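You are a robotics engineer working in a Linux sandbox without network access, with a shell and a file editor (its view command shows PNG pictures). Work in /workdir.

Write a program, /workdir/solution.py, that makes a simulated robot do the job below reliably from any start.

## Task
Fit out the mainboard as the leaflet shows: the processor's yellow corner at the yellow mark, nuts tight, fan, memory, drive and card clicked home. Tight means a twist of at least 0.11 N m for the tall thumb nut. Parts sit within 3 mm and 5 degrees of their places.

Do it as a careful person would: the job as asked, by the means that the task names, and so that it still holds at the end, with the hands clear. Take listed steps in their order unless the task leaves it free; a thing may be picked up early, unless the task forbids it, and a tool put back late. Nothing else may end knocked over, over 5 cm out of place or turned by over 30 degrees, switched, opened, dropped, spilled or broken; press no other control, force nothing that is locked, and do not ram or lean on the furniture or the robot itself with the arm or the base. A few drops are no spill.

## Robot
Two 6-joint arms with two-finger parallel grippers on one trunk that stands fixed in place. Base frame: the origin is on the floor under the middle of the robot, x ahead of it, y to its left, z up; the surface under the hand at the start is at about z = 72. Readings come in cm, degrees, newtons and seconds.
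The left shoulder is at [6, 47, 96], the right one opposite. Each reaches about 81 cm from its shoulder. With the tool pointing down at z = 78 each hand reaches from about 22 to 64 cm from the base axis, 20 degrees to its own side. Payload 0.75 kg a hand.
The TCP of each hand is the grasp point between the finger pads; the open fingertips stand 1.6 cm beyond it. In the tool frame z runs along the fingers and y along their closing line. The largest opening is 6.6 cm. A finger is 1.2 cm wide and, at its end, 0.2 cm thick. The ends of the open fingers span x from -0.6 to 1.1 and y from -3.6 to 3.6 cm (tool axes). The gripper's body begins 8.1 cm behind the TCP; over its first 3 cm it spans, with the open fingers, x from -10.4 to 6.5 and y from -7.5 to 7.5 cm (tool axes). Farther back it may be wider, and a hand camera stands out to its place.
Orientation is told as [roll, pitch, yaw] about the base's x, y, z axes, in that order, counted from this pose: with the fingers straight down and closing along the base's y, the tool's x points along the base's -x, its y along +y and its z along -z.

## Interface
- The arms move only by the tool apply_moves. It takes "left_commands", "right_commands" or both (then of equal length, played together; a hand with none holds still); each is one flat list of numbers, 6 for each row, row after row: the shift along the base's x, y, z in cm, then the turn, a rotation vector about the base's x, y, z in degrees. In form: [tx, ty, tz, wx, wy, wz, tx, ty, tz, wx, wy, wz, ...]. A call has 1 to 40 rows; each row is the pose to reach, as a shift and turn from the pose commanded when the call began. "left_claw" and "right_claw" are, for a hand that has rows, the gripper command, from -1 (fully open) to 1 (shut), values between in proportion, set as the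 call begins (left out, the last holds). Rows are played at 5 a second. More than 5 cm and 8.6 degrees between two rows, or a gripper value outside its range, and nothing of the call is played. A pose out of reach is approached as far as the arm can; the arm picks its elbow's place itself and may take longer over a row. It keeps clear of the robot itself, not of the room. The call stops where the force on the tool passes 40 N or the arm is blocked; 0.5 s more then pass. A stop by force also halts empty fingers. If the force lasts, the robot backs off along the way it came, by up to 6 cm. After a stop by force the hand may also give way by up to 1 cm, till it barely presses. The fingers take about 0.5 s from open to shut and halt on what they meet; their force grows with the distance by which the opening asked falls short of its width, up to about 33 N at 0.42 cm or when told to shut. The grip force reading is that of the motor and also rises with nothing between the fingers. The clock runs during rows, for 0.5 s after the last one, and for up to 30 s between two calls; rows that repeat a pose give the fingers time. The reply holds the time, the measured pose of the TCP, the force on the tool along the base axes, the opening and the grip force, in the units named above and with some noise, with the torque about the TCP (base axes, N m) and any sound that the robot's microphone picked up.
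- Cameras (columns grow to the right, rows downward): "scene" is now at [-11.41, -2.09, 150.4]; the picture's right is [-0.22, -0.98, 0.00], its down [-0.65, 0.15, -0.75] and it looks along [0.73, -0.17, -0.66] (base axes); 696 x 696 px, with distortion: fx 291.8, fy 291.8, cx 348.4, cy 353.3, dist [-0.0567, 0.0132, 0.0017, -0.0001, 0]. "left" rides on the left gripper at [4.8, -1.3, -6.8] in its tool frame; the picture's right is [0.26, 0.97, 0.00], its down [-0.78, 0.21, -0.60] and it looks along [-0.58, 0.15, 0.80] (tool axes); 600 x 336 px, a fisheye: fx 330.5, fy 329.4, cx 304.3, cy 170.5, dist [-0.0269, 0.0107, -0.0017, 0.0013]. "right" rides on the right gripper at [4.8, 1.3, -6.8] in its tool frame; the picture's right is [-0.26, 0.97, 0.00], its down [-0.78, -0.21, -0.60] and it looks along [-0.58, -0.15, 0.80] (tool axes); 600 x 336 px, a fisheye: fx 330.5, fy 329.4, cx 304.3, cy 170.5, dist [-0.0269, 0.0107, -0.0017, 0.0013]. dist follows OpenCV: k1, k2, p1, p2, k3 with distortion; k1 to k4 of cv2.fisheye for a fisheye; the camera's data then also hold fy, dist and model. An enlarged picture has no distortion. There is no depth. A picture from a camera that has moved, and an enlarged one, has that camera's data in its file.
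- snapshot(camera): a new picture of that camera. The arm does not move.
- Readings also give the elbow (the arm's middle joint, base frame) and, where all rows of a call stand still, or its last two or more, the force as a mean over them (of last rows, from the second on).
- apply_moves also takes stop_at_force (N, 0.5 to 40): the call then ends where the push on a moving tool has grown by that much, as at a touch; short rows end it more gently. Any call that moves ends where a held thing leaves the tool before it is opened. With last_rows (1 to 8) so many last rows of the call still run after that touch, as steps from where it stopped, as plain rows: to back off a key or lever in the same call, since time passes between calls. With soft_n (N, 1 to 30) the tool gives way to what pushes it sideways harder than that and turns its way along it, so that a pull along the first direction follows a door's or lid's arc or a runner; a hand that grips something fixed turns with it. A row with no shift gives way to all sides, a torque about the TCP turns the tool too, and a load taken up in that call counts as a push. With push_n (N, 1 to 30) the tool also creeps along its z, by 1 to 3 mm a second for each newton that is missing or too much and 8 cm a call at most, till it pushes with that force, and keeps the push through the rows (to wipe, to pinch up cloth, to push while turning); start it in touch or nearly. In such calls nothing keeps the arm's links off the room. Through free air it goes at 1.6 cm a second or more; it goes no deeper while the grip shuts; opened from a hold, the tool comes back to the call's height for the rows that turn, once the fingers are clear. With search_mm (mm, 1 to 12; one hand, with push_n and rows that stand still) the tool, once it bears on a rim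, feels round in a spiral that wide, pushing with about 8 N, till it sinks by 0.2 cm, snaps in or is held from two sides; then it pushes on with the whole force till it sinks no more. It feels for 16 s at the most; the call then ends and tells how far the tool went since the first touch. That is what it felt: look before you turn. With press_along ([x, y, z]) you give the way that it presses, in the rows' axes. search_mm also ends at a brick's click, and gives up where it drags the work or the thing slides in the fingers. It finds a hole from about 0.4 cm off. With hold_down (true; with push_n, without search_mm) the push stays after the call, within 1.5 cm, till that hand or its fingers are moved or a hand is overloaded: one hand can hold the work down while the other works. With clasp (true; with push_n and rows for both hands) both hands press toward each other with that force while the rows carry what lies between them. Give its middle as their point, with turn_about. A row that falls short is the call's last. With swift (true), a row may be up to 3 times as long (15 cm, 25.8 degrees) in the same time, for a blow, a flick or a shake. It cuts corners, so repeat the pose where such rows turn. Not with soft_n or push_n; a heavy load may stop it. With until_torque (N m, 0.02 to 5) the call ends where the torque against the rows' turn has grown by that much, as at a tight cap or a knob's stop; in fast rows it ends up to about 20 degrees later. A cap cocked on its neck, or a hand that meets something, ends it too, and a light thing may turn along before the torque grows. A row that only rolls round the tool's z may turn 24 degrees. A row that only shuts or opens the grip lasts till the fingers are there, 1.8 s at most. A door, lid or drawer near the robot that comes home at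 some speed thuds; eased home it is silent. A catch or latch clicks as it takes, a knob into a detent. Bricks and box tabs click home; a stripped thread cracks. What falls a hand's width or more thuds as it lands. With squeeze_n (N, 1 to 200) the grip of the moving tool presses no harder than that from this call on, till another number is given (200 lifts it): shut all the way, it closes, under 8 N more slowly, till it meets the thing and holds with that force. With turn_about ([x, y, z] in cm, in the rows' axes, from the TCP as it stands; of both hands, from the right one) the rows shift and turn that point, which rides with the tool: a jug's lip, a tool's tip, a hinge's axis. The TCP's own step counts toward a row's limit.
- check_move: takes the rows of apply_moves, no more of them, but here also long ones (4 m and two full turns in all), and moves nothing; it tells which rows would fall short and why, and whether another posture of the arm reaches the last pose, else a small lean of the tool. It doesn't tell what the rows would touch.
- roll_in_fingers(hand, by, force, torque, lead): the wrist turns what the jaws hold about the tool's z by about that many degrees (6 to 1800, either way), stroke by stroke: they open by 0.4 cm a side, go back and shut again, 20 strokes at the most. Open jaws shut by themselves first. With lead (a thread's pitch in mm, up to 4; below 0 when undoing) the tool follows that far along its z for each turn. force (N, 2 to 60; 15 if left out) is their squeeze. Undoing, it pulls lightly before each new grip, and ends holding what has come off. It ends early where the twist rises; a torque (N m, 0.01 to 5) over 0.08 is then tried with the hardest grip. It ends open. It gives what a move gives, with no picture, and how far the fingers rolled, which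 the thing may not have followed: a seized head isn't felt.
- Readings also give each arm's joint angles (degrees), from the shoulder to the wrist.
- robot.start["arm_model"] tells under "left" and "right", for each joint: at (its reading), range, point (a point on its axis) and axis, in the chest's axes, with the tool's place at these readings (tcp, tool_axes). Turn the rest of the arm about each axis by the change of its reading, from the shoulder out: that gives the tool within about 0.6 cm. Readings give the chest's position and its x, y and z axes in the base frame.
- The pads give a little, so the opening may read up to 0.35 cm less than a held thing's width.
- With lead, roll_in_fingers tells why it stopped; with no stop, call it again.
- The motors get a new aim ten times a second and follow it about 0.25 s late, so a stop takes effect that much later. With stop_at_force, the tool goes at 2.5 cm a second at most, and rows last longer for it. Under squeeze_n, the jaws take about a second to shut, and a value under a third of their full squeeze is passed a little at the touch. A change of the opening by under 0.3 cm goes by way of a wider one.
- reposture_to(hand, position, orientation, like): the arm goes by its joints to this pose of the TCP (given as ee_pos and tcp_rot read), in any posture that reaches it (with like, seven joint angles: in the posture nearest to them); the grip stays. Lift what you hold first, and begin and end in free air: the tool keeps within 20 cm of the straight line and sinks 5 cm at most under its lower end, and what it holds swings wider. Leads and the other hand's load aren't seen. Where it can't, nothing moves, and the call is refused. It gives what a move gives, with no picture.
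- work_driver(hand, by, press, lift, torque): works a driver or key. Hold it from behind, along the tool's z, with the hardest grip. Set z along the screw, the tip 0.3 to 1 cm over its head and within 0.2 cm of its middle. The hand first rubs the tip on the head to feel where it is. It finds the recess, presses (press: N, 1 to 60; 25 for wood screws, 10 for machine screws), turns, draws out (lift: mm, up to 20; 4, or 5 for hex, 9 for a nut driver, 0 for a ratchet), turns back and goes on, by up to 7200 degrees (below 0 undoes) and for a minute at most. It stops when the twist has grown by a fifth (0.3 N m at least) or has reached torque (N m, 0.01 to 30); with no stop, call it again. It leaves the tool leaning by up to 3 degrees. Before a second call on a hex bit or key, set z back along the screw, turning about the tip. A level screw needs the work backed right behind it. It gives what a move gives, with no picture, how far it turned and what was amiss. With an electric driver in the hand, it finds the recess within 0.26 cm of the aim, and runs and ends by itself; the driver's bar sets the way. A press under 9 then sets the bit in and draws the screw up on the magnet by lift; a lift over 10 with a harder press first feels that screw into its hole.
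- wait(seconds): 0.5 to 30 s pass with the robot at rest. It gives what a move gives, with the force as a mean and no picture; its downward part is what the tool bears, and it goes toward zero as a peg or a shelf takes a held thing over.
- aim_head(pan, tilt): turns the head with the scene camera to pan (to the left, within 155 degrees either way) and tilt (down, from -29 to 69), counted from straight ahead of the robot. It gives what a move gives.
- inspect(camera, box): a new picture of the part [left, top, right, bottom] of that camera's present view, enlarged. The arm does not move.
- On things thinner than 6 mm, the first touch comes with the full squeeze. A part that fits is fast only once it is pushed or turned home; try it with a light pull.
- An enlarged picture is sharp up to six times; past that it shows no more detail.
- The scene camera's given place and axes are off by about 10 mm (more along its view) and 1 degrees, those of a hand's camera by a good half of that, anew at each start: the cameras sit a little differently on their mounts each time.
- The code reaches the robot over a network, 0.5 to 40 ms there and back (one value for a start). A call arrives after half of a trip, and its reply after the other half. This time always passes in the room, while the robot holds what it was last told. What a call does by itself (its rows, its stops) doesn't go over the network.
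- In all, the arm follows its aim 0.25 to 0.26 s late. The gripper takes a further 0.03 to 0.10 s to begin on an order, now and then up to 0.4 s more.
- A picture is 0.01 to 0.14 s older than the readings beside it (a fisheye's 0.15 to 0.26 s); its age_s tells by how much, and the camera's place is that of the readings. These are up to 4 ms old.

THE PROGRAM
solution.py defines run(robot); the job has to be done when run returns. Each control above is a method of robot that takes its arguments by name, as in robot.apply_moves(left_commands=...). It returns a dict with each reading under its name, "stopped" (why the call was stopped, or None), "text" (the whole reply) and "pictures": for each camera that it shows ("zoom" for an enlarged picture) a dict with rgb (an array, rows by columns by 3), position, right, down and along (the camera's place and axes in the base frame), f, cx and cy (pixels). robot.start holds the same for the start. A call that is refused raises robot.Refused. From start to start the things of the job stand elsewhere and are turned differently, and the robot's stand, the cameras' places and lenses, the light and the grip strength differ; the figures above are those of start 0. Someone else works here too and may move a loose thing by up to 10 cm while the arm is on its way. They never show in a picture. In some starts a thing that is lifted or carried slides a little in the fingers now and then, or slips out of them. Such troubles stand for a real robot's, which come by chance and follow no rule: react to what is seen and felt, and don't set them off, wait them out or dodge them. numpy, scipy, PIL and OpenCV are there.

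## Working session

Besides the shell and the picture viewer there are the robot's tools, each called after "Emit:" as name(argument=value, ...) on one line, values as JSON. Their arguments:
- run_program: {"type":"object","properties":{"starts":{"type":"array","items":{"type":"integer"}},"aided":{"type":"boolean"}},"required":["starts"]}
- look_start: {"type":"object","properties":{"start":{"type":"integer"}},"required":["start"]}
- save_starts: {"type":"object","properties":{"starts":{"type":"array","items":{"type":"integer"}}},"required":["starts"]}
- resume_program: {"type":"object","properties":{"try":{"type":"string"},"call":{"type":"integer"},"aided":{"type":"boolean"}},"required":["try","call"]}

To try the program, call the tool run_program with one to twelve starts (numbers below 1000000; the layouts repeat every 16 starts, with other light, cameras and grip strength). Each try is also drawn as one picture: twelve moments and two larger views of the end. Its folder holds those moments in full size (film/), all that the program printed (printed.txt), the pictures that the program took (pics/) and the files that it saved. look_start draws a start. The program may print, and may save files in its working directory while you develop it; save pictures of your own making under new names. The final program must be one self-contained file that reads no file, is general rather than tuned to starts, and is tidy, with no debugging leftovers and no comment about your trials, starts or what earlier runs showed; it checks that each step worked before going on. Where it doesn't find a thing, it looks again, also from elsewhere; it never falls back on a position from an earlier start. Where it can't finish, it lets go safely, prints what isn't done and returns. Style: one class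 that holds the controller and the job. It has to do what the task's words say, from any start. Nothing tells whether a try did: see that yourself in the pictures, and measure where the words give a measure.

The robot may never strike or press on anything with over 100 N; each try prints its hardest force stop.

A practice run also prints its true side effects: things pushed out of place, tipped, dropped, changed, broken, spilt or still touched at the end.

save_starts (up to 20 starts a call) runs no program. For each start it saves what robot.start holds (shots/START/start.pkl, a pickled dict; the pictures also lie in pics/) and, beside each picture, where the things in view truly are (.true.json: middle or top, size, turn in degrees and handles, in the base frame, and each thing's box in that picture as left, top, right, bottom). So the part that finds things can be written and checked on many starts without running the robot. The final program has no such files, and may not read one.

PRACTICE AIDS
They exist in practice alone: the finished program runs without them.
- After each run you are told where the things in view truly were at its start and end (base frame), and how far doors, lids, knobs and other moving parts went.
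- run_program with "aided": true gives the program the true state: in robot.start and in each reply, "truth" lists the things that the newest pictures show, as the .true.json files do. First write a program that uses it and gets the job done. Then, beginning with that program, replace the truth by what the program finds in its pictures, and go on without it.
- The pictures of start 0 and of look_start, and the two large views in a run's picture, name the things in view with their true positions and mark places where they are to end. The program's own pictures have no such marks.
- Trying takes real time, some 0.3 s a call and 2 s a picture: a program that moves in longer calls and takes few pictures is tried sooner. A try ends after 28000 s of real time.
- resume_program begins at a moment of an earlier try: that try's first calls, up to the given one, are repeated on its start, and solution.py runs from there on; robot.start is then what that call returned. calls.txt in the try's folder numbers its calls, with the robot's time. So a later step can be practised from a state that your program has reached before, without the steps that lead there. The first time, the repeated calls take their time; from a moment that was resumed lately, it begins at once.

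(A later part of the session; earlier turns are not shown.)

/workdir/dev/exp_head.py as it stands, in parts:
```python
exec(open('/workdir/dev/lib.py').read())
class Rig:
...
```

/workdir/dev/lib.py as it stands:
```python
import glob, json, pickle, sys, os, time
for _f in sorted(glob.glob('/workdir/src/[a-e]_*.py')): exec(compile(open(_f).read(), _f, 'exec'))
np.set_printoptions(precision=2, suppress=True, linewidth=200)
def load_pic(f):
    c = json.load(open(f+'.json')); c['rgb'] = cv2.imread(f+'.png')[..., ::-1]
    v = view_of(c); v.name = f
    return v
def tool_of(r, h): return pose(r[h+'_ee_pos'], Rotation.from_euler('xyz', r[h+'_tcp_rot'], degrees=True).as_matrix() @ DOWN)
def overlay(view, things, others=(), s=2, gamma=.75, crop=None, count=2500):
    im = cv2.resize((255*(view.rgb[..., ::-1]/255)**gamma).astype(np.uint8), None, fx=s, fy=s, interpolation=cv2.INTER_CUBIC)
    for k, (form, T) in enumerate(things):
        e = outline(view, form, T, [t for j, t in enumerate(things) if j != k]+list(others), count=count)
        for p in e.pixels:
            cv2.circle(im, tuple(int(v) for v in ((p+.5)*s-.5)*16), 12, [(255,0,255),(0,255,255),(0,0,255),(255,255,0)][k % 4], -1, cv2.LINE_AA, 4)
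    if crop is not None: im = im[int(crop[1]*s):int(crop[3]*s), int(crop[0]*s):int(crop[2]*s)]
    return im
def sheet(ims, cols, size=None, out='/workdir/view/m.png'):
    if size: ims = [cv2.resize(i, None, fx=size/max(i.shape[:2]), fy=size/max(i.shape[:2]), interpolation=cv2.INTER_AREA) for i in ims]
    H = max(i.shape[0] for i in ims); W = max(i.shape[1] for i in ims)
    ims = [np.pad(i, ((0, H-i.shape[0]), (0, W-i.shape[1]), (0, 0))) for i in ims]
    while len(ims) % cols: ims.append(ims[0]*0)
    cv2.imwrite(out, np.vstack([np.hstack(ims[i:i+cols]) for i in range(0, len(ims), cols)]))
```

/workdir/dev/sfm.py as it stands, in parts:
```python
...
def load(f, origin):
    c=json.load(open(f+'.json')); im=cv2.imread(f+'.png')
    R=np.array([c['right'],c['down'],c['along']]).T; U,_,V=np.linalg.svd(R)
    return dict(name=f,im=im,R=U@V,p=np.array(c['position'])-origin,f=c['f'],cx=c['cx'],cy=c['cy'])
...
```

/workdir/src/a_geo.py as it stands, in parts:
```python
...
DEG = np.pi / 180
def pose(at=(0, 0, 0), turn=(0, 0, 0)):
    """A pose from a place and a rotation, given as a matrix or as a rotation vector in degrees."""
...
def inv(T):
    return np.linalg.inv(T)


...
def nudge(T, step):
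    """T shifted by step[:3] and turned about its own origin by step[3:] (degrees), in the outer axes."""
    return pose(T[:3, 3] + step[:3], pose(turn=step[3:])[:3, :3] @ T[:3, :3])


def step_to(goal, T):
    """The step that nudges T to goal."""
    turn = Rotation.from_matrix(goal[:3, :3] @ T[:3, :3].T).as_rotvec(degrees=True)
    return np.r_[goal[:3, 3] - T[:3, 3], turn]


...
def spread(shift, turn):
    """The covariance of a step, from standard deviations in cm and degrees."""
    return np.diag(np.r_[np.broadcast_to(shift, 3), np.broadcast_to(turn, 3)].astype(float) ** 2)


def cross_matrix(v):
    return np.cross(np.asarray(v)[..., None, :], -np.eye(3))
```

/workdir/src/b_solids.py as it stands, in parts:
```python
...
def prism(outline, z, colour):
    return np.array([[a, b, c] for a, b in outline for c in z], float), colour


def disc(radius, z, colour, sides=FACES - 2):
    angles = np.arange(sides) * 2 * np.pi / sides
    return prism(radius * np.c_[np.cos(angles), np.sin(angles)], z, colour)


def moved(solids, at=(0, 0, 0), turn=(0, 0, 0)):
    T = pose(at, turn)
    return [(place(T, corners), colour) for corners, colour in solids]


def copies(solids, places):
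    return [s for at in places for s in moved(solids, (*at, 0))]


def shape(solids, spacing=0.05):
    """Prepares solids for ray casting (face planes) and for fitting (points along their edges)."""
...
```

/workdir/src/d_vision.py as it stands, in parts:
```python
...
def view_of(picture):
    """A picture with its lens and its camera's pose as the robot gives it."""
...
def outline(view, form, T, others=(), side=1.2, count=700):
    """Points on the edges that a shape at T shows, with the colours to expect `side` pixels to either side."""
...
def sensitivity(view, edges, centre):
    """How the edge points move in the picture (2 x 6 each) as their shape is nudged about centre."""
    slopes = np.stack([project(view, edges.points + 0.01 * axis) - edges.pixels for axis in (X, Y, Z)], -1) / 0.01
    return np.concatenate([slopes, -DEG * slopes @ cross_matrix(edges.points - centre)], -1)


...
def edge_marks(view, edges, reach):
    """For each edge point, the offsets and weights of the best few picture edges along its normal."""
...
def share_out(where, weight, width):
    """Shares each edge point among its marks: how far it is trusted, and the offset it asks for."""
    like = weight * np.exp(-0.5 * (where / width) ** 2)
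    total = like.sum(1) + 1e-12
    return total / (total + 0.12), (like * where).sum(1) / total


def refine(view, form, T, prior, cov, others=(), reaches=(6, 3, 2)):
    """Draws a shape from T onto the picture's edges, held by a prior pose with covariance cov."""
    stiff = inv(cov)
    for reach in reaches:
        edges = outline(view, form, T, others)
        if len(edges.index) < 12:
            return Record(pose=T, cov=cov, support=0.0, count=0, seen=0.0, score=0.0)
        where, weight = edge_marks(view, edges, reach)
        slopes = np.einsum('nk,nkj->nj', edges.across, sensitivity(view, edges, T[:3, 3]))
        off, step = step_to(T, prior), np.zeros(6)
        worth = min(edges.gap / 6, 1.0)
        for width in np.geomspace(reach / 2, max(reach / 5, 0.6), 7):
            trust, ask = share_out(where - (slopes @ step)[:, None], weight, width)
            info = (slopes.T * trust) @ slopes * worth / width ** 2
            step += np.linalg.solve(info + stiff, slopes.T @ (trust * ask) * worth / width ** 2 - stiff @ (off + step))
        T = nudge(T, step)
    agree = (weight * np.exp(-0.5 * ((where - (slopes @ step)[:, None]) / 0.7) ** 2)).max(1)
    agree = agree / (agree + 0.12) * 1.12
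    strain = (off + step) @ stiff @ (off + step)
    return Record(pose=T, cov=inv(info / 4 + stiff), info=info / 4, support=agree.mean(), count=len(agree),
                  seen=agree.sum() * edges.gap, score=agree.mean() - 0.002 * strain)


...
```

View /workdir/view/m.png

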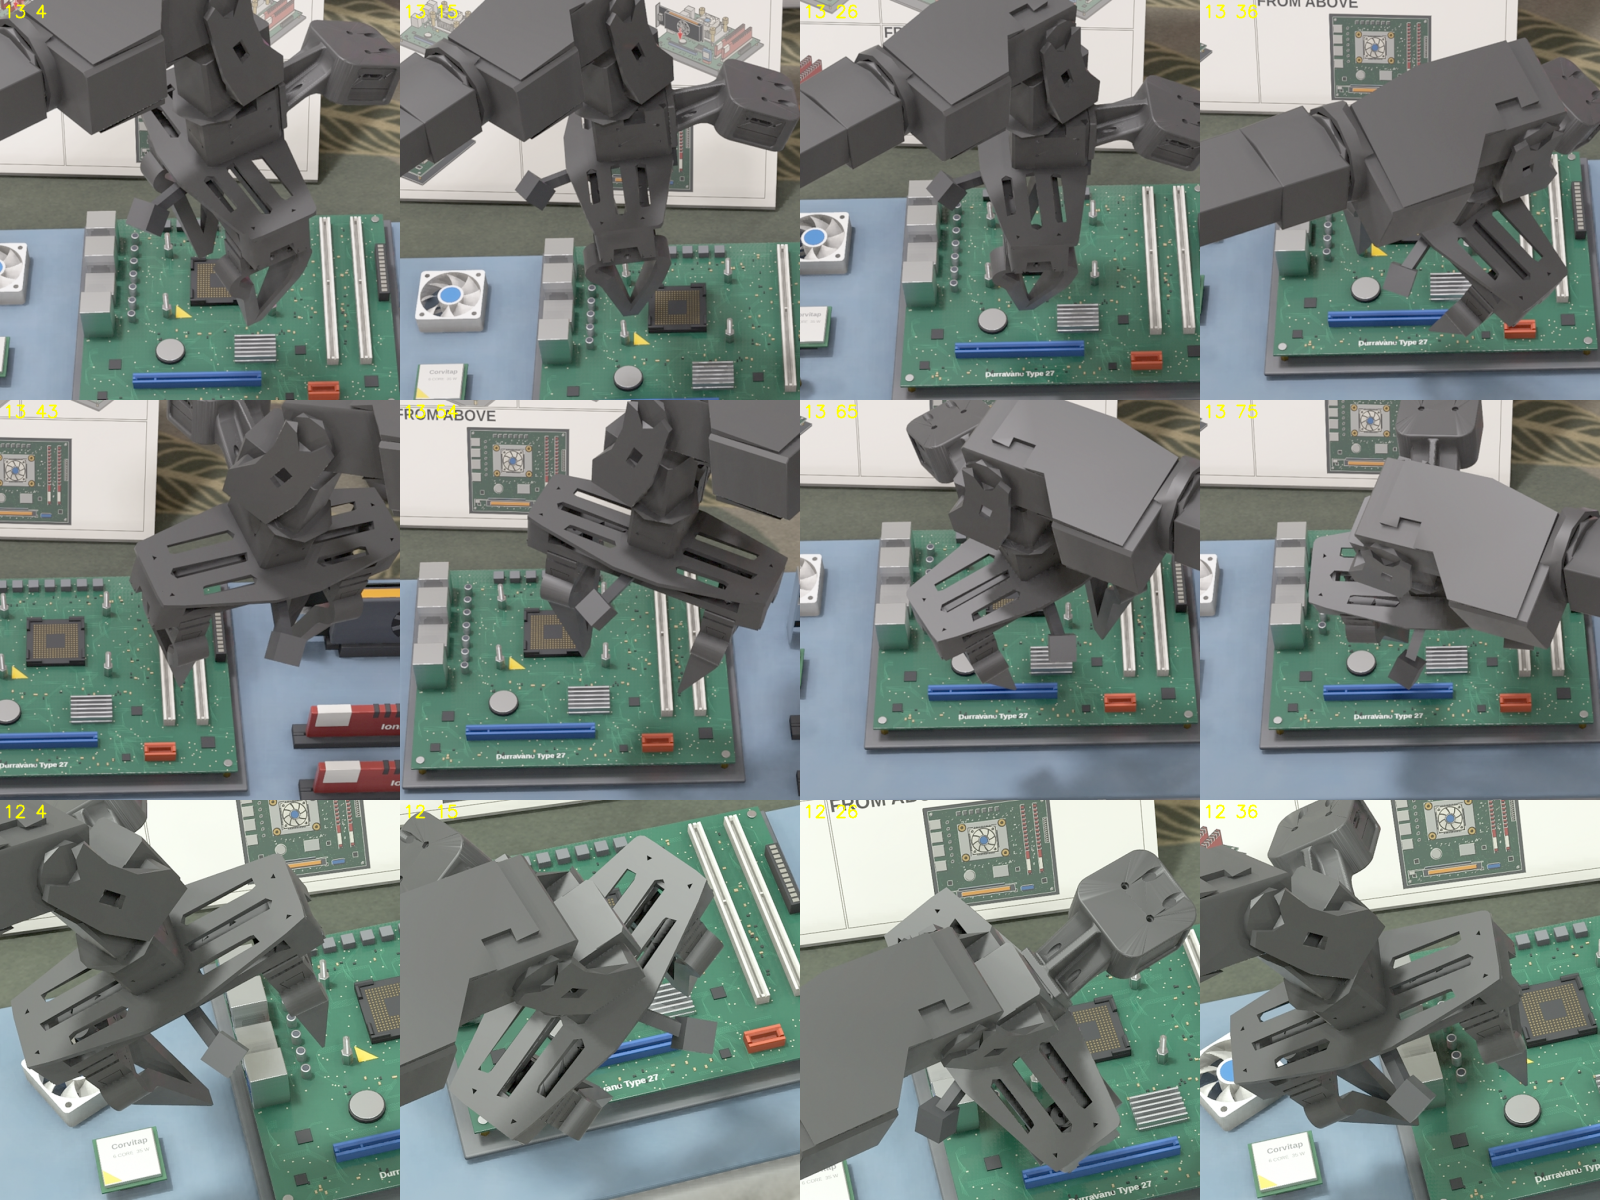

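```bash
cd /workdir; cat > src/c_models.py <<'EOF'

# ---------------------------------------------------------------- the kit (cm; colours are RGB and 1 if matt, 0 if shiny)

GREEN, BLUE, BLACK, GREY = (35, 100, 65, 1), (85, 115, 150, 1), (35, 35, 35, 1), (85, 85, 85, 1)
WHITE, YELLOW, RED, METAL = (215, 212, 205, 1), (230, 175, 25, 1), (150, 35, 35, 1), (170, 170, 170, 0)
BRASS, NAVY, ORANGE, AZURE = (190, 140, 25, 1), (25, 55, 150, 1), (225, 145, 30, 1), (45, 115, 205, 1)
SCARLET, SLATE, ALLOY = (190, 50, 25, 1), (62, 62, 72, 1), (175, 175, 178, 1)

KIT_TOP = 1.2


def slot(half_length, half_width, height, lip, groove, colour):
    """A connector along x: two walls whose inner sides slope down to a groove."""
    wall = [(groove, 0), (half_width, 0), (half_width, height), (lip, height), (groove, height - 1.5 * (lip - groove))]
    wall = moved([prism(wall, (-half_length, half_length), colour)], turn=np.c_[Y, Z, X])
    ends = copies([box(0.08, groove, (0, height - 0.05), colour)], [(k * (half_length - 0.08), 0) for k in (1, -1)])
    return wall + moved(wall, turn=180 * Z) + ends


def corner_guides(outer, inner, start, z, colour):
    """Four angle pieces round a square."""
    pair = [box((start, outer), (inner, outer), z, colour), box((inner, outer), (start, inner), z, colour)]
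    return [s for k in range(4) for s in moved(pair, turn=90 * k * Z)]


def mainboard():
    """The mainboard on its tray; the origin is on the table under its middle."""
    top = P('top', 2.6)
    socket = [box(P('sk', 2.25), P('sk', 2.25), (0, P('skh', .4)), BLACK),
              *corner_guides(P('sk', 2.25), P('ski', 1.95), P('sks', 1.05), (P('skh', .4), P('skg', .7)), BLACK)]
    stud = [disc(P('hex', .37), (0, P('hexh', 1.1)), METAL, 6), disc(P('studr', .19), (P('hexh', 1.1), P('studh', 2.2)), METAL)]
    socket += copies(stud, [(a * P('studx', 3), b * P('study', 4)) for a in (1, -1) for b in (1, -1)])
    parts = moved(socket, (P('sx', 2.7), P('sy', 1.4), 0))
    parts += copies(slot(P('ml', 7.0), P('mw', .45), P('mh', .7), P('mlip', .28), .1, WHITE), [(P('mx', 1.7), P('my1', -6.95)), (P('mx', 1.7), P('my2', -9.35))])
    parts += moved(slot(P('cl', 4.7), P('cw', .45), P('ch', .9), P('clip', .28), .1, NAVY), (P('cx', -6.8), P('cy', 3.05), 0), 90 * Z)
    parts += moved(slot(P('dl', 1.17), P('dw', .55), P('dh', .7), P('dlip', .38), .22, SCARLET), (P('dx', -8.1), P('dy', -6.15), 0), 90 * Z)
    parts += moved([prism([(0, 0), (P('tri', 1.2), 0), (0, -P('tri', 1.2))], (0, .02), YELLOW)], (P('trix', -.64), P('triy', 4.73), 0))
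    parts += moved([disc(P('batr', 1.1), (0, P('bath', .3)), BLACK), disc(P('batr2', 1.0), (P('bath', .3), P('bath2', .45)), METAL)], (P('batx', -4), P('baty', 5.1), 0))
    parts += moved([box(P('csl', 1.2), P('csw', 1.55), (0, P('csh', .6)), METAL)], (P('csx', -3.9), P('csy', -1.27), 0))
    parts += moved([box(P('pwl', 2.5), P('pww', .4), (0, P('pwh', 1.1)), BLACK)], (P('pwx', 3.1), P('pwy', -11.1), 0))
    for x, y, half in ((P('k1x', -5.02), P('k1y', 9.17), P('k1', .45)), (P('k2x', -7.86), P('k2y', 9.97), P('k2', .35)), (P('k3x', -4), P('k3y', -4.55), P('k3', .4)), (P('k4x', -8.26), P('k4y', -3.63), P('k4', .3)), (P('k5x', -7.06), P('k5y', -9.63), P('k5', .5))):
        parts += moved([box(half, half, (0, P('kh', .1)), BLACK)], (x, y, 0))
    parts += copies([box(P('chw', .4), P('chw', .4), (0, P('chh', .6)), GREY)], [(P('chx', 8.58), P('chy', -1.95) + P('chs', 1.267) * k) for k in range(7)])
    parts += copies([disc(P('cpr', .3), (0, P('cph', .9)), (*BLACK[:3], 0))], [(P('cpx', -.8) + P('cps', 1.33) * k, P('cpy', 8.0)) for k in range(7)])
    parts += copies([disc(P('scr', .3), (0, P('sch', .15)), METAL)], [(a * P('scx', 9.05), b * P('scy', 11)) for a in (1, -1) for b in (1, -1)])
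    for x, height in (((P('p1a', -2.38), P('p1b', -.3)), P('p1h', 3.0)), ((P('p2a', .8), P('p2b', 2.8)), P('p2h', 2.2)), ((P('p3a', 3.4), P('p3b', 5.4)), P('p3h', 3.4)), ((P('p4a', 6.3), P('p4b', 8.2)), P('p4h', 3.2))):
        parts += [box(x, (P('pya', 9.35), P('pyb', 11.5)), (0, height), METAL)]
    return [box(10.25, 12.25, (KIT_TOP, P('tray', 1.6)), GREY), box(P('bx', 9.7), P('by', 11.6), (top - .16, top), GREEN),
            *moved(parts, top * Z)]


def kit_board():
    """The blue board with its holders, in the mainboard's frame."""
    cup = [disc(P('cupr', .9), (0, P('cuph', 1.2)), BLACK)]
    rail = [box(P('rw', .9), P('rl', 7.2), (0, P('rh', .8)), BLACK)]
    holders = copies(cup, [(P('cupx', -10.8), P('cupy', 20) + P('cups', 4.2) * k) for k in range(4)])
    holders += copies(rail, [(P('rx', -10.3), P('ry', -23.5)), (P('rx', -10.3) + 5, P('ry', -23.5))])
    holders += moved([box(P('ew', .8), P('el', 1.4), (0, P('eh', .6)), BLACK)], (P('ex', -7.8), P('ey', -35), 0))
    holders += [box((P('f1a', 4.1), P('f1b', 5.1)), (P('f1c', -28.7), P('f1d', -19.3)), (0, P('fh', .8)), BLACK),
                box((P('f2a', 2.9), P('f1a', 4.1)), (P('f2c', -29.3), P('f2d', -20.3)), (0, P('fh2', .8)), BLACK)]
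    holders += moved([box(P('pedw', 1.1), P('pedw', 1.1), (0, 1.0), BLACK)], (-3.3, 19, 0))
    return [box((P('kxa', -14.3), P('kxb', 10.7)), (P('kya', -39), P('kyb', 39)), (P('kbot', .8), KIT_TOP), BLUE), *moved(holders, KIT_TOP * Z)]


def processor():
    lid, top = P('lid', 1.65), P('lidh', .47)
    mark = prism([(0, 0), (P('pm', .9), 0), (0, -P('pm', .9))], (top, top + .01), YELLOW)
    return [box(1.9, 1.9, (0, P('subh', .2)), (25, 80, 45, 1)), box(lid, lid, (P('subh', .2), top), WHITE),
            *moved([mark], (-P('pmo', 1.6), P('pmo', 1.6), 0))]


def heatsink():
    plate, fins = P('hp', .7), P('hf', 2.5)
    hole = [disc(P('hr', .27), (plate - .01, plate + .003), (*GREY[:3], 0))]
    fin = [box(P('hfl', 2.7), P('hft', .05), (plate, fins), ALLOY)]
    return [box(P('hbw', 1.6), P('hbw', 1.6), (0, P('hp0', .4)), METAL), box(3.7, 4.7, (P('hp0', .4), plate), ALLOY),
            box(P('hfl', 2.7), P('hfw', 2.7), (plate, fins), (105, 105, 105, 0)),
            *copies(hole, [(a * P('hx', 3), b * P('hy', 4)) for a in (1, -1) for b in (1, -1)]),
            *corner_guides(P('hgo', 2.85), P('hgi', 2.55), P('hgs', 1.7), (fins, P('hgh', 2.9)), BLACK)]


def nut():
    return [disc(P('ns', .42), (0, P('nh', 2.4)), BRASS), disc(P('nr', .8), (P('nh', 2.4), P('nt', 3.8)), BRASS),
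            disc(P('nb', .22), (P('nt', 3.8) - .01, P('nt', 3.8) + .003), BLACK)]


def fan():
    cut, top = P('fc', 2.3), P('ft', 1.5)
    frame = [(a * u, b * v) for a in (1, -1) for b in (1, -1) for u, v in ((2.5, cut), (cut, 2.5))]
    hole = [disc(P('fhr', .2), (top - .01, top + .003), BLACK)]
    return [prism(frame, (0, top), WHITE), disc(P('fr', 2.3), (top - .01, top + .002), (130, 128, 125, 0)),
            disc(P('fb', .72), (top - .01, P('fbh', 1.51)), AZURE),
            *copies(hole, [(a * P('fho', 2.05), b * P('fho', 2.05)) for a in (1, -1) for b in (1, -1)])]


def stick():
    """A memory stick along x, its label at -x."""
    half, top = P('sw', .33), P('st', 3.55)
    rib = [box(P('srw', .2), half + .015, (P('srz', 2.9), top + .015), (45, 40, 42, 1))]
    return [box(6.65, .08, (0, P('sb', .9)), BLACK), box(P('sl', 6.55), half, (P('sb', .9), top), RED),
            box((P('sla', -6.2), P('slb', -3.7)), half + .015, (P('slz', 2.3), top + .015), WHITE),
            *copies(rib, [(P('sr0', -1.9) + P('srs', .87) * k, 0) for k in range(10)])]


def drive():
    """The drive, its label toward -x."""
    half = P('vw', .4)
    return [box(P('vpw', .2), P('vpl', .9), (0, P('vb', .7)), BLACK), box(half, P('vl', 1.3), (P('vb', .7), P('vt', 3.6)), AZURE),
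            box((-half - .01, -half), P('vll', 1.05), (P('vla', 1.2), P('vlb', 3.0)), WHITE)]


def card():
    """The graphics card: the origin is under its contacts, the bracket at +y, the fan toward -x."""
    face, top, dark = P('gf', -1.4), P('gt', 6.3), (42, 46, 42, 1)
    rotor = [disc(P('gfr', 2.0), (0, .01), (25, 25, 25, 0)), disc(P('gfh', .65), (0, .02), (130, 140, 155, 0))]
    return [box(.08, (P('gya', -7.4), P('gyb', 7.4)), (P('gb', .8), P('gpt', 6.8)), dark),
            box(.08, (P('gca', -4.5), P('gcb', 4.5)), (0, P('gb', .8)), (120, 95, 35, 0)),
            box((face, -.08), (P('gsa', -7.0), P('gsb', 4.4)), (P('gs0', 1.2), top), SLATE),
            box((P('goa', -1.15), P('gob', -.35)), (P('goc', -6.0), P('god', 3.5)), (top, top + .01), ORANGE),
            box((P('gba', -1.5), P('gbb', .3)), (P('gyb', 7.4), P('gyb', 7.4) + .1), (P('gbc', .4), P('gbd', 7.0)), METAL),
            box((P('gpa', -1.0), -.08), (P('gpb', 6.2), P('gyb', 7.4)), (P('gpc', 2.8), P('gpd', 4.4)), METAL),
            *moved(rotor, (face, P('gfy', -1.3), P('gfz', 3.7)), -90 * Y)]

EOF
cat > src/a0_param.py <<'EOF'
EOF
rm src/a0_param.py
python3 - <<'EOF'
s=open('/workdir/dev/lib.py').read()
s=s.replace("for _f in sorted","""PAR = json.load(open('/workdir/dev/par.json')) if os.path.exists('/workdir/dev/par.json') else {}
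USED = {}
def P(name, default):
    USED[name] = default
    return PAR.get(name, default)
for _f in sorted""")
open('/workdir/dev/lib.py','w').write(s)
EOF
cat > /tmp/t.py <<'EOF'
exec(open('/workdir/dev/lib.py').read())
V=pickle.load(open('dev/views.pkl','rb'))
t=time.time(); B=shape(mainboard()+kit_board()); print(time.time()-t,len(B.points),len(B.low))
ims=[]
for k in (0,7,8,4):
    v=load_pic(V[k]['name']); v.pose=pose(V[k]['p'],V[k]['R'])
    t=time.time(); f=fit(v,B,pose([.1,-.65,0]),spread(.3,.5)); print(time.time()-t,f.support,f.count,step_to(f.pose,np.eye(4)))
    ims.append(overlay(v,[(B,f.pose)],s=1.3))
sheet(ims,2)
EOF
python3 /tmp/t.py
```

```text
0.06030535697937012 47306 78
0.5553808212280273 0.6194165996368662 1542 [ 0.16 -0.65 -0.1  -0.47  0.03  0.03]
0.4819173812866211 0.6431991468572937 1477 [ 0.15 -0.65 -0.1   0.03 -0.23  0.07]
0.5385453701019287 0.482443219653769 1568 [ 0.17 -0.59 -0.11 -0.34 -0.57 -0.24]
0.5119228363037109 0.4864349124492514 1564 [ 0.15 -0.63 -0.08 -0.32 -0.    0.07]
```

View /workdir/view/m.png

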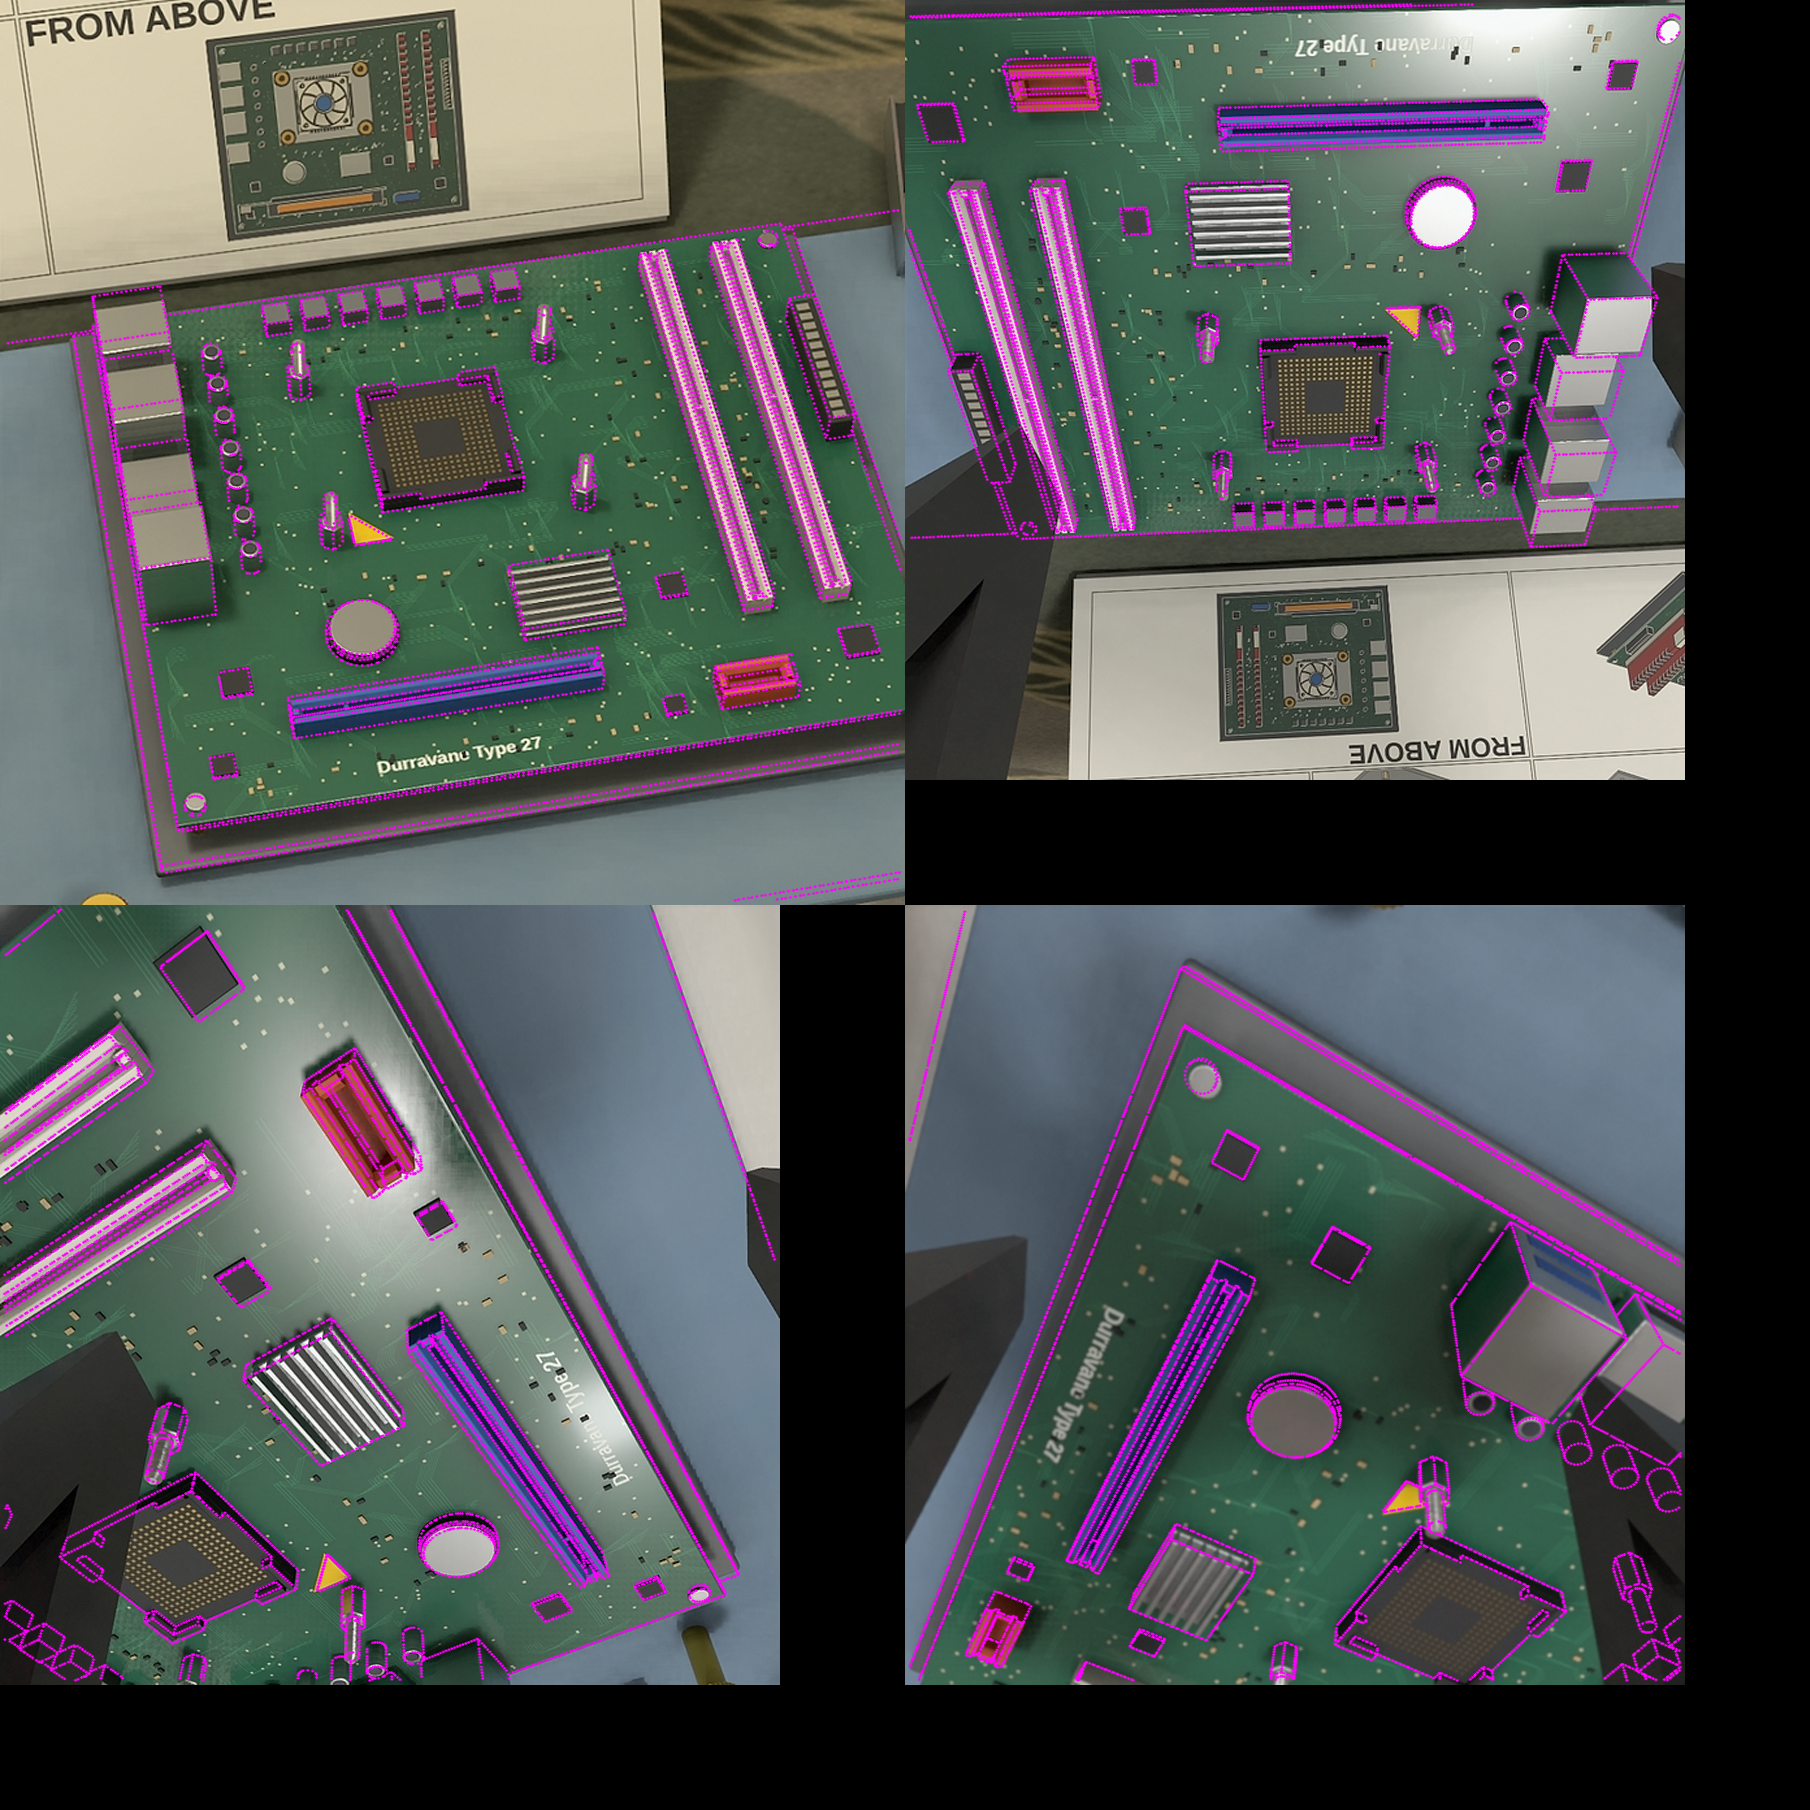

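```bash
cd /workdir; cat >> src/a_geo.py <<'EOF'

def lever(offset):
    """Turns a step about one point into the same motion as a step about a point offset from it."""
    return np.block([[np.eye(3), -DEG * cross_matrix(offset)], [np.zeros((3, 3)), np.eye(3)]])


def spread_about(pivot, T, shift, turn):
    """The covariance of steps of T when all that is seen may shift, and turn about the pivot."""
    carry = lever(T[:3, 3] - pivot)
    return carry @ spread(shift, turn) @ carry.T

EOF
cat > dev/ba.py <<'EOF'
exec(open('/workdir/dev/lib.py').read())
def ba(spec, obs, reaches=(8,6,4,3,3,2,2), sigma=.25, fixed=(), verbose=True, count=1500):
    """obs: list of dict(view, T, cov, others, [spec args])"""
    USED.clear(); spec(); names=[n for n in USED if n not in fixed]; base={n:PAR.get(n,USED[n]) for n in names}
    for n in names: PAR[n]=base[n]
    for reach in reaches:
        form=shape(spec()); D=[]
        for n in names:
            PAR[n]+=1e-3; D.append((np.concatenate([c for c,_ in spec()])-form.corners)/1e-3); PAR[n]-=1e-3
        D=np.array(D); data=[]
        for o in obs:
            o.setdefault('prior',o['T'])
            v,T=o['view'],o['T']; e=outline(v,form,T,o.get('others',()),count=count)
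            if len(e.index)<20: continue
            where,weight=edge_marks(v,e,reach)
            S=np.einsum('nk,nkj->nj',e.across,sensitivity(v,e,T[:3,3]))
            a,b=form.ends[e.index].T; t=form.part[e.index]; s=S[:,:3]@T[:3,:3]
            Jp=np.einsum('pnk,nk->np',D[:,a],s*(1-t)[:,None])+np.einsum('pnk,nk->np',D[:,b],s*t[:,None])
            data.append([o,where,weight,S,Jp,np.zeros(6),min(e.gap/6,1)])
        dp=np.zeros(len(names)); cur=np.array([PAR[n]-base[n] for n in names])
        for width in np.geomspace(reach/2,max(reach/5,.6),6):
            H=np.eye(len(names))/sigma**2; g=-(cur+dp)/sigma**2; keep=[]
            for o,where,weight,S,Jp,st,worth in data:
                tr,ask=share_out(where-(S@st+Jp@dp)[:,None],weight,width); w=tr*worth/width**2
                K=inv(o['cov']); A=inv((S.T*w)@S+K); Bm=(S.T*w)@Jp; gs=S.T@(w*ask)-K@(step_to(o['T'],o['prior'])+st)
                H+=(Jp.T*w)@Jp-Bm.T@A@Bm; g+=Jp.T@(w*ask)-Bm.T@A@gs; keep.append((A,Bm,gs)); o['sup']=tr.mean()
            d=np.linalg.solve(H,g); dp+=d
            for x,(A,Bm,gs) in zip(data,keep): x[5]+=A@(gs-Bm@d)
        for n,d in zip(names,dp): PAR[n]=float(PAR[n]+d)
        for x in data: x[0]['T']=nudge(x[0]['T'],x[5])
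    sd=np.sqrt(np.diag(inv(H)))
    if verbose:
        print('support',np.round([o.get('sup',0) for o in obs],2))
        print(', '.join(f'{n} {PAR[n]:.3f}'+('?' if s>.03 else '') for n,s in zip(names,sd)))
def save_par(): json.dump(PAR,open('/workdir/dev/par.json','w'))
def log_views(d):
    L,s=pickle.load(open(d+'/log.pkl','rb')); out=[]
    for i,l in enumerate(L):
        for c,p in l['pics'].items():
            v=view_of(p); v.name=f'{d}:{i}'; v.camera=l['args'].get('camera'); v.reading=l['last']; v.kind=c; out.append(v)
    return out,s
EOF
cat > /tmp/t.py <<'EOF'
exec(open('/workdir/dev/ba.py').read())
V=pickle.load(open('dev/views.pkl','rb'))
B=shape(mainboard()+kit_board()); obs=[]
for w in V:
    v=load_pic(w['name']); v.pose=pose(w['p'],w['R']); v.camera='x'
    f=fit(v,B,pose([.15,-.65,-.1]),spread(.2,.4)); obs.append(dict(view=v,T=f.pose,cov=spread(1,2)))
for d,b in (('runs/005_start13',[50.3,2,72]),('runs/005_start12',[40.3,-18,72])):
    vs,s=log_views(d)
    for v in vs:
        if v.camera=='scene' or v.f[0]<250: continue
        T=pose(b); tool=tool_of(v.reading,v.camera); t=time.time()
        if v.kind=='zoom': f=fit(v,B,f.pose,spread_about(tool[:3,3],T,.1,.3))
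        else: f=fit(v,B,T,spread_about(tool[:3,3],T,.6,3))
        st=step_to(T@inv(f.pose)@v.pose,v.pose)
        print(v.name[-6:],v.camera[0],v.kind[0],f'{f.support:.2f} {time.time()-t:.1f}',st, end=' | ' if len(obs)%2 else '\n')
        obs.append(dict(view=v,T=f.pose,cov=spread(1,2),sup=f.support))
for o in obs: o['view'].blurred={}; o['view'].rgb=o['view'].rgb.astype(np.uint8)
pickle.dump(obs,open('dev/obs_board.pkl','wb'))
EOF
python3 /tmp/t.py
```

```text
rt13:3 l l 0.62 0.5 [-0.21  0.49  0.62 -0.25  1.02  1.94]
rt13:6 l l 0.62 0.4 [-0.48  0.66  0.12 -1.07  0.9   2.63] | rt13:9 l l 0.59 0.4 [-0.35 -0.42  0.57 -0.01  0.27  1.64]
t13:10 l z 0.49 0.5 [-0.33 -0.46  0.79 -0.36  0.63  1.9 ] | t13:12 l l 0.40 0.5 [0.   0.08 0.92 0.59 1.23 1.97]
t13:14 l l 0.62 0.4 [-0.04  0.39  0.71  0.49  1.23  1.88] | t13:17 l l 0.48 0.4 [ 0.04 -0.64  0.65  0.9  -0.19  1.93]
t13:18 l z 0.46 0.5 [ 0.07 -0.45  0.58  0.16 -0.32  2.1 ] | t13:20 l l 0.56 0.4 [0.67 0.3  0.86 0.06 2.14 1.84]
t13:21 l z 0.46 0.4 [ 0.54  0.57  0.81 -0.88  1.88  1.58] | t13:23 l l 0.49 0.4 [-0.39 -0.77  0.29  0.56 -0.29  1.83]
t13:25 l l 0.61 0.4 [-0.14  0.3   0.68  0.26  0.95  2.12] | t13:28 l l 0.54 0.4 [ 0.52  0.07  0.88 -0.16  1.33  2.  ]
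t13:29 l z 0.51 0.5 [ 0.33  0.15  0.76 -0.39  0.76  1.99] | t13:31 l l 0.45 0.5 [-0.52  0.08  0.91  0.63  0.6   2.14]
t13:33 l l 0.41 0.5 [-0.01  0.25  1.    1.49  0.68  1.58] | t13:35 l l 0.55 0.4 [-0.51 -0.49  0.54  0.34  0.2   2.23]
t13:38 l l 0.52 0.4 [ 0.59 -0.    0.81 -0.22  1.8   2.  ] | t13:42 r r 0.48 0.4 [ 0.01 -1.17  0.62  0.75  1.55  1.53]
t13:45 r r 0.53 0.4 [-0.28  0.    0.22 -1.32  1.66  1.1 ] | t13:48 r r 0.47 0.4 [ 0.02 -0.01  0.68  0.6   2.6   2.21]
t13:49 r z 0.44 0.5 [ 0.18 -0.28  0.85  1.64  3.04  1.8 ] | t13:51 r r 0.38 0.4 [ 0.77 -0.44  1.28 -0.48  1.51  1.62]
t13:53 r r 0.52 0.4 [-0.18 -0.14  0.68  0.02  2.    1.84] | t13:56 r r 0.53 0.4 [ 0.23 -1.26 -0.1   1.58  1.04  0.57]
t13:57 r z 0.35 0.5 [ 0.4  -1.32 -0.09  1.83  1.94  0.49] | t13:59 r r 0.51 0.4 [-0.14 -1.32  0.03  1.1   0.49  1.02]
t13:60 r z 0.46 0.4 [ 0.01 -1.35  0.25  0.69  1.07  1.25] | t13:62 r r 0.30 0.4 [ 0.34 -0.16  0.7   0.09 -0.78  0.67]
t13:64 r r 0.45 0.4 [-0.37 -0.41  0.4  -0.06  1.82  1.98] | t13:67 r r 0.49 0.5 [ 0.18 -0.72  0.42  0.73  2.24  1.42]
t13:68 r z 0.44 0.5 [ 0.2  -1.01  0.35  1.87  2.32  1.03] | t13:70 r r 0.44 0.5 [ 0.26 -0.86  0.43  1.82  1.31  1.93]
t13:72 r r 0.53 0.5 [-0.3  -0.13  0.57 -0.15  1.96  1.92] | t13:74 r r 0.49 0.5 [-0.7  -0.25  0.14 -0.34  2.41  0.64]
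t13:77 r r 0.35 0.5 [-0.09 -0.6   0.19  1.02 -0.02  1.46] | rt12:3 l l 0.59 0.5 [-1.32 -0.5  -1.42  2.38 -2.04  0.75]
rt12:6 l l 0.66 0.5 [-1.41 -0.83 -1.67  1.56 -2.83  2.26] | rt12:9 l l 0.64 0.5 [-1.31 -0.77 -1.49  1.28 -2.57  1.21]
t12:10 l z 0.61 0.5 [-1.32 -0.73 -1.47  1.25 -2.58  0.96] | t12:12 l l 0.44 0.4 [-1.08 -0.82 -1.79  1.22 -3.62  1.82]
t12:14 l l 0.61 0.4 [-1.4  -0.76 -1.4  -0.31 -2.97  1.6 ] | t12:17 l l 0.43 0.4 [-1.37 -0.74 -1.31  1.92 -2.63  1.95]
t12:18 l z 0.48 0.4 [-1.14 -0.35 -1.42  0.83 -1.88  1.2 ] | t12:20 l l 0.50 0.4 [-1.05 -0.41 -1.34  4.06 -3.58  2.69]
t12:21 l z 0.49 0.5 [-1.13 -0.62 -1.51  4.32 -3.59  2.98] | t12:23 l l 0.56 0.5 [-1.39 -0.81 -1.51  0.07 -2.68  1.22]
t12:25 l l 0.55 0.4 [-0.7  -0.64 -1.03  0.08 -3.46  1.29] | t12:28 l l 0.60 0.4 [-1.03 -0.66 -1.3   2.38 -2.94  2.35]
t12:29 l z 0.58 0.4 [-1.11 -0.65 -1.52  2.07 -3.37  2.4 ] | t12:31 l l 0.55 0.5 [-1.35 -0.61 -1.56  0.39 -2.82  0.85]
t12:33 l l 0.53 0.5 [-1.45 -1.2  -1.34  1.17 -3.03  2.04] | t12:35 l l 0.57 0.4 [-1.38 -0.57 -1.7   2.52 -1.89  0.54]
t12:38 l l 0.53 0.4 [-1.47 -1.13 -1.36  1.99 -2.04  2.09] | t12:42 r r 0.57 0.5 [ 0.41 -1.23 -0.35  0.85  2.02 -3.12]
t12:45 r r 0.53 0.4 [ 0.4  -0.2  -0.29 -0.22  2.86 -2.8 ] | t12:48 r r 0.43 0.5 [ 0.62 -0.72 -0.29 -0.75  2.88 -3.55]
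t12:49 r z 0.42 0.5 [ 0.42 -0.7  -0.18 -0.96  1.99 -3.41] | t12:51 r r 0.50 0.5 [ 0.36 -0.89 -0.52  0.04  2.56 -3.88]
t12:53 r r 0.46 0.5 [ 0.34 -1.05 -0.64  1.    2.81 -3.37] | t12:56 r r 0.50 0.4 [ 0.52 -0.28 -0.24  0.43  2.31 -2.48]
t12:57 r z 0.47 0.4 [ 0.64 -0.46 -0.31  0.93  3.1  -2.43] | t12:59 r r 0.51 0.4 [ 0.22 -0.75 -0.29  0.59  1.87 -3.08]
t12:60 r z 0.57 0.4 [ 0.26 -0.82 -0.42  0.49  1.78 -3.09] | t12:62 r r 0.39 0.5 [ 0.69 -0.93 -0.38 -0.71  3.18 -3.54]
t12:64 r r 0.47 0.5 [ 0.51 -0.35  0.49 -0.48  2.91 -2.55] | t12:67 r r 0.37 0.4 [ 0.07 -0.83 -0.65 -0.35  1.97 -4.68]
t12:68 r z 0.36 0.5 [-0.06 -1.15 -0.53  0.85  1.97 -4.11] | t12:70 r r 0.42 0.4 [ 0.73 -0.89  0.12  2.64  3.41 -2.92]
t12:72 r r 0.49 0.4 [ 0.64 -0.88 -0.34 -0.09  3.03 -3.38] | t12:74 r r 0.59 0.5 [ 0.61 -0.4  -0.58  0.21  2.83 -3.21]
t12:77 r r 0.51 0.5 [ 0.21 -0.86 -0.49  0.83  2.29 -3.62] | 
```

```bash
cd /workdir; cat > /tmp/t.py <<'EOF'
exec(open('/workdir/dev/ba.py').read())
obs=pickle.load(open('dev/obs_board.pkl','rb'))
for o in obs: o['view'].rgb=o['view'].rgb.astype(np.float32)
PAR.update(top=2.85,p3h=2.8,kxb=10.7)
for o in obs: o['T']=o['T']@pose([0,0,-.25])
spec=lambda: mainboard()+kit_board()
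t=time.time(); ba(spec,obs,reaches=(8,8,6,5,4,3,3,2),count=900); print(time.time()-t); save_par()
B=shape(spec())
sheet([overlay(obs[k]['view'],[(B,obs[k]['T'])],s=1.2) for k in (1,4,8,10)],2,size=700)
for o in obs: o['view'].blurred={}; o['view'].rgb=o['view'].rgb.astype(np.uint8)
pickle.dump(obs,open('dev/obs_board.pkl','wb'))
EOF
python3 /tmp/t.py
```

```text
support [0.75 0.57 0.48 0.5  0.53 0.65 0.6  0.68 0.61 0.75 0.71 0.77 0.72 0.58 0.63 0.58 0.58 0.52 0.4  0.6  0.5  0.54 0.58 0.56 0.51 0.62 0.53 0.63 0.48 0.41 0.58 0.62 0.51 0.53 0.46 0.56 0.44 0.54 0.48
 0.59 0.54 0.57 0.24 0.5  0.54 0.57 0.46 0.55 0.57 0.39 0.63 0.68 0.64 0.68 0.54 0.68 0.53 0.63 0.48 0.63 0.58 0.56 0.66 0.71 0.62 0.54 0.6  0.55 0.61 0.55 0.49 0.61 0.48 0.55 0.51 0.74 0.51 0.69
 0.45 0.52 0.41 0.55 0.47 0.43 0.6  0.52]
top 3.276, sk 2.205, skh 0.400, ski 1.905, sks 1.020, skg 0.666, hex 0.358, hexh 0.944, studr 0.084, studh 2.198?, studx 3.006, study 3.909, sx 2.614, sy 1.401, ml 7.017, mw 0.407, mh 0.725, mlip 0.211, mx 1.614, my1 -6.817, my2 -9.225, cl 4.599, cw 0.414, ch 0.760, clip 0.233, cx -6.810, cy 3.009, dl 1.091, dw 0.536, dh 0.751, dlip 0.352, dx -8.019, dy -6.012, tri 1.212, trix -0.651, triy 4.664, batr 1.106, bath 0.325, batr2 0.995, bath2 0.402, batx -4.001, baty 5.013, csl 0.986, csw 1.505, csh 0.407, csx -3.923, csy -1.211, pwl 2.486, pww 0.386, pwh 1.001, pwx 3.009, pwy -10.917, k1x -5.000, k1y 9.024, k1 0.464, k2x -7.810, k2y 9.826, k2 0.364, k3x -4.001, k3y -4.511, k3 0.417, k4x -8.214, k4y -3.602, k4 0.311, k5x -7.016, k5y -9.525, k5 0.516, kh 0.029, chw 0.391, chh 0.572, chx 8.425, chy -1.903, chs 1.252, cpr 0.296, cph 0.779, cpx -0.789, cps 1.302, cpy 7.917, scr 0.285, sch 0.099, scx 8.911, scy 10.826, p1a -2.382, p1b -0.402, p1h 2.778, p2a 0.529, p2b 2.698, p2h 1.371, p3a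 3.331, p3b 5.316, p3h 2.572, p4a 5.935, p4b 7.732, p4h 2.768, pya 9.237, pyb 11.416, tray 1.965, bx 9.567, by 11.463, cupr 0.896, cuph 1.263, rw 0.919, rl 7.530, rh 0.701, cupx -10.822, cupy 20.035, cups 4.207, rx -10.314, ry -23.515, ew 0.736, el 1.706?, eh 0.785?, ex -7.810, ey -35.451?, f1a 3.363, f1b 5.029, f1c -28.905?, f1d -19.629, fh 1.298, f2a 2.703, f2c -30.656?, f2d -20.118, fh2 1.425, pedw 1.517, kxa -14.284, kxb 10.669, kya -38.946, kyb 39.095?, kbot 1.209
38.7477445602417
```

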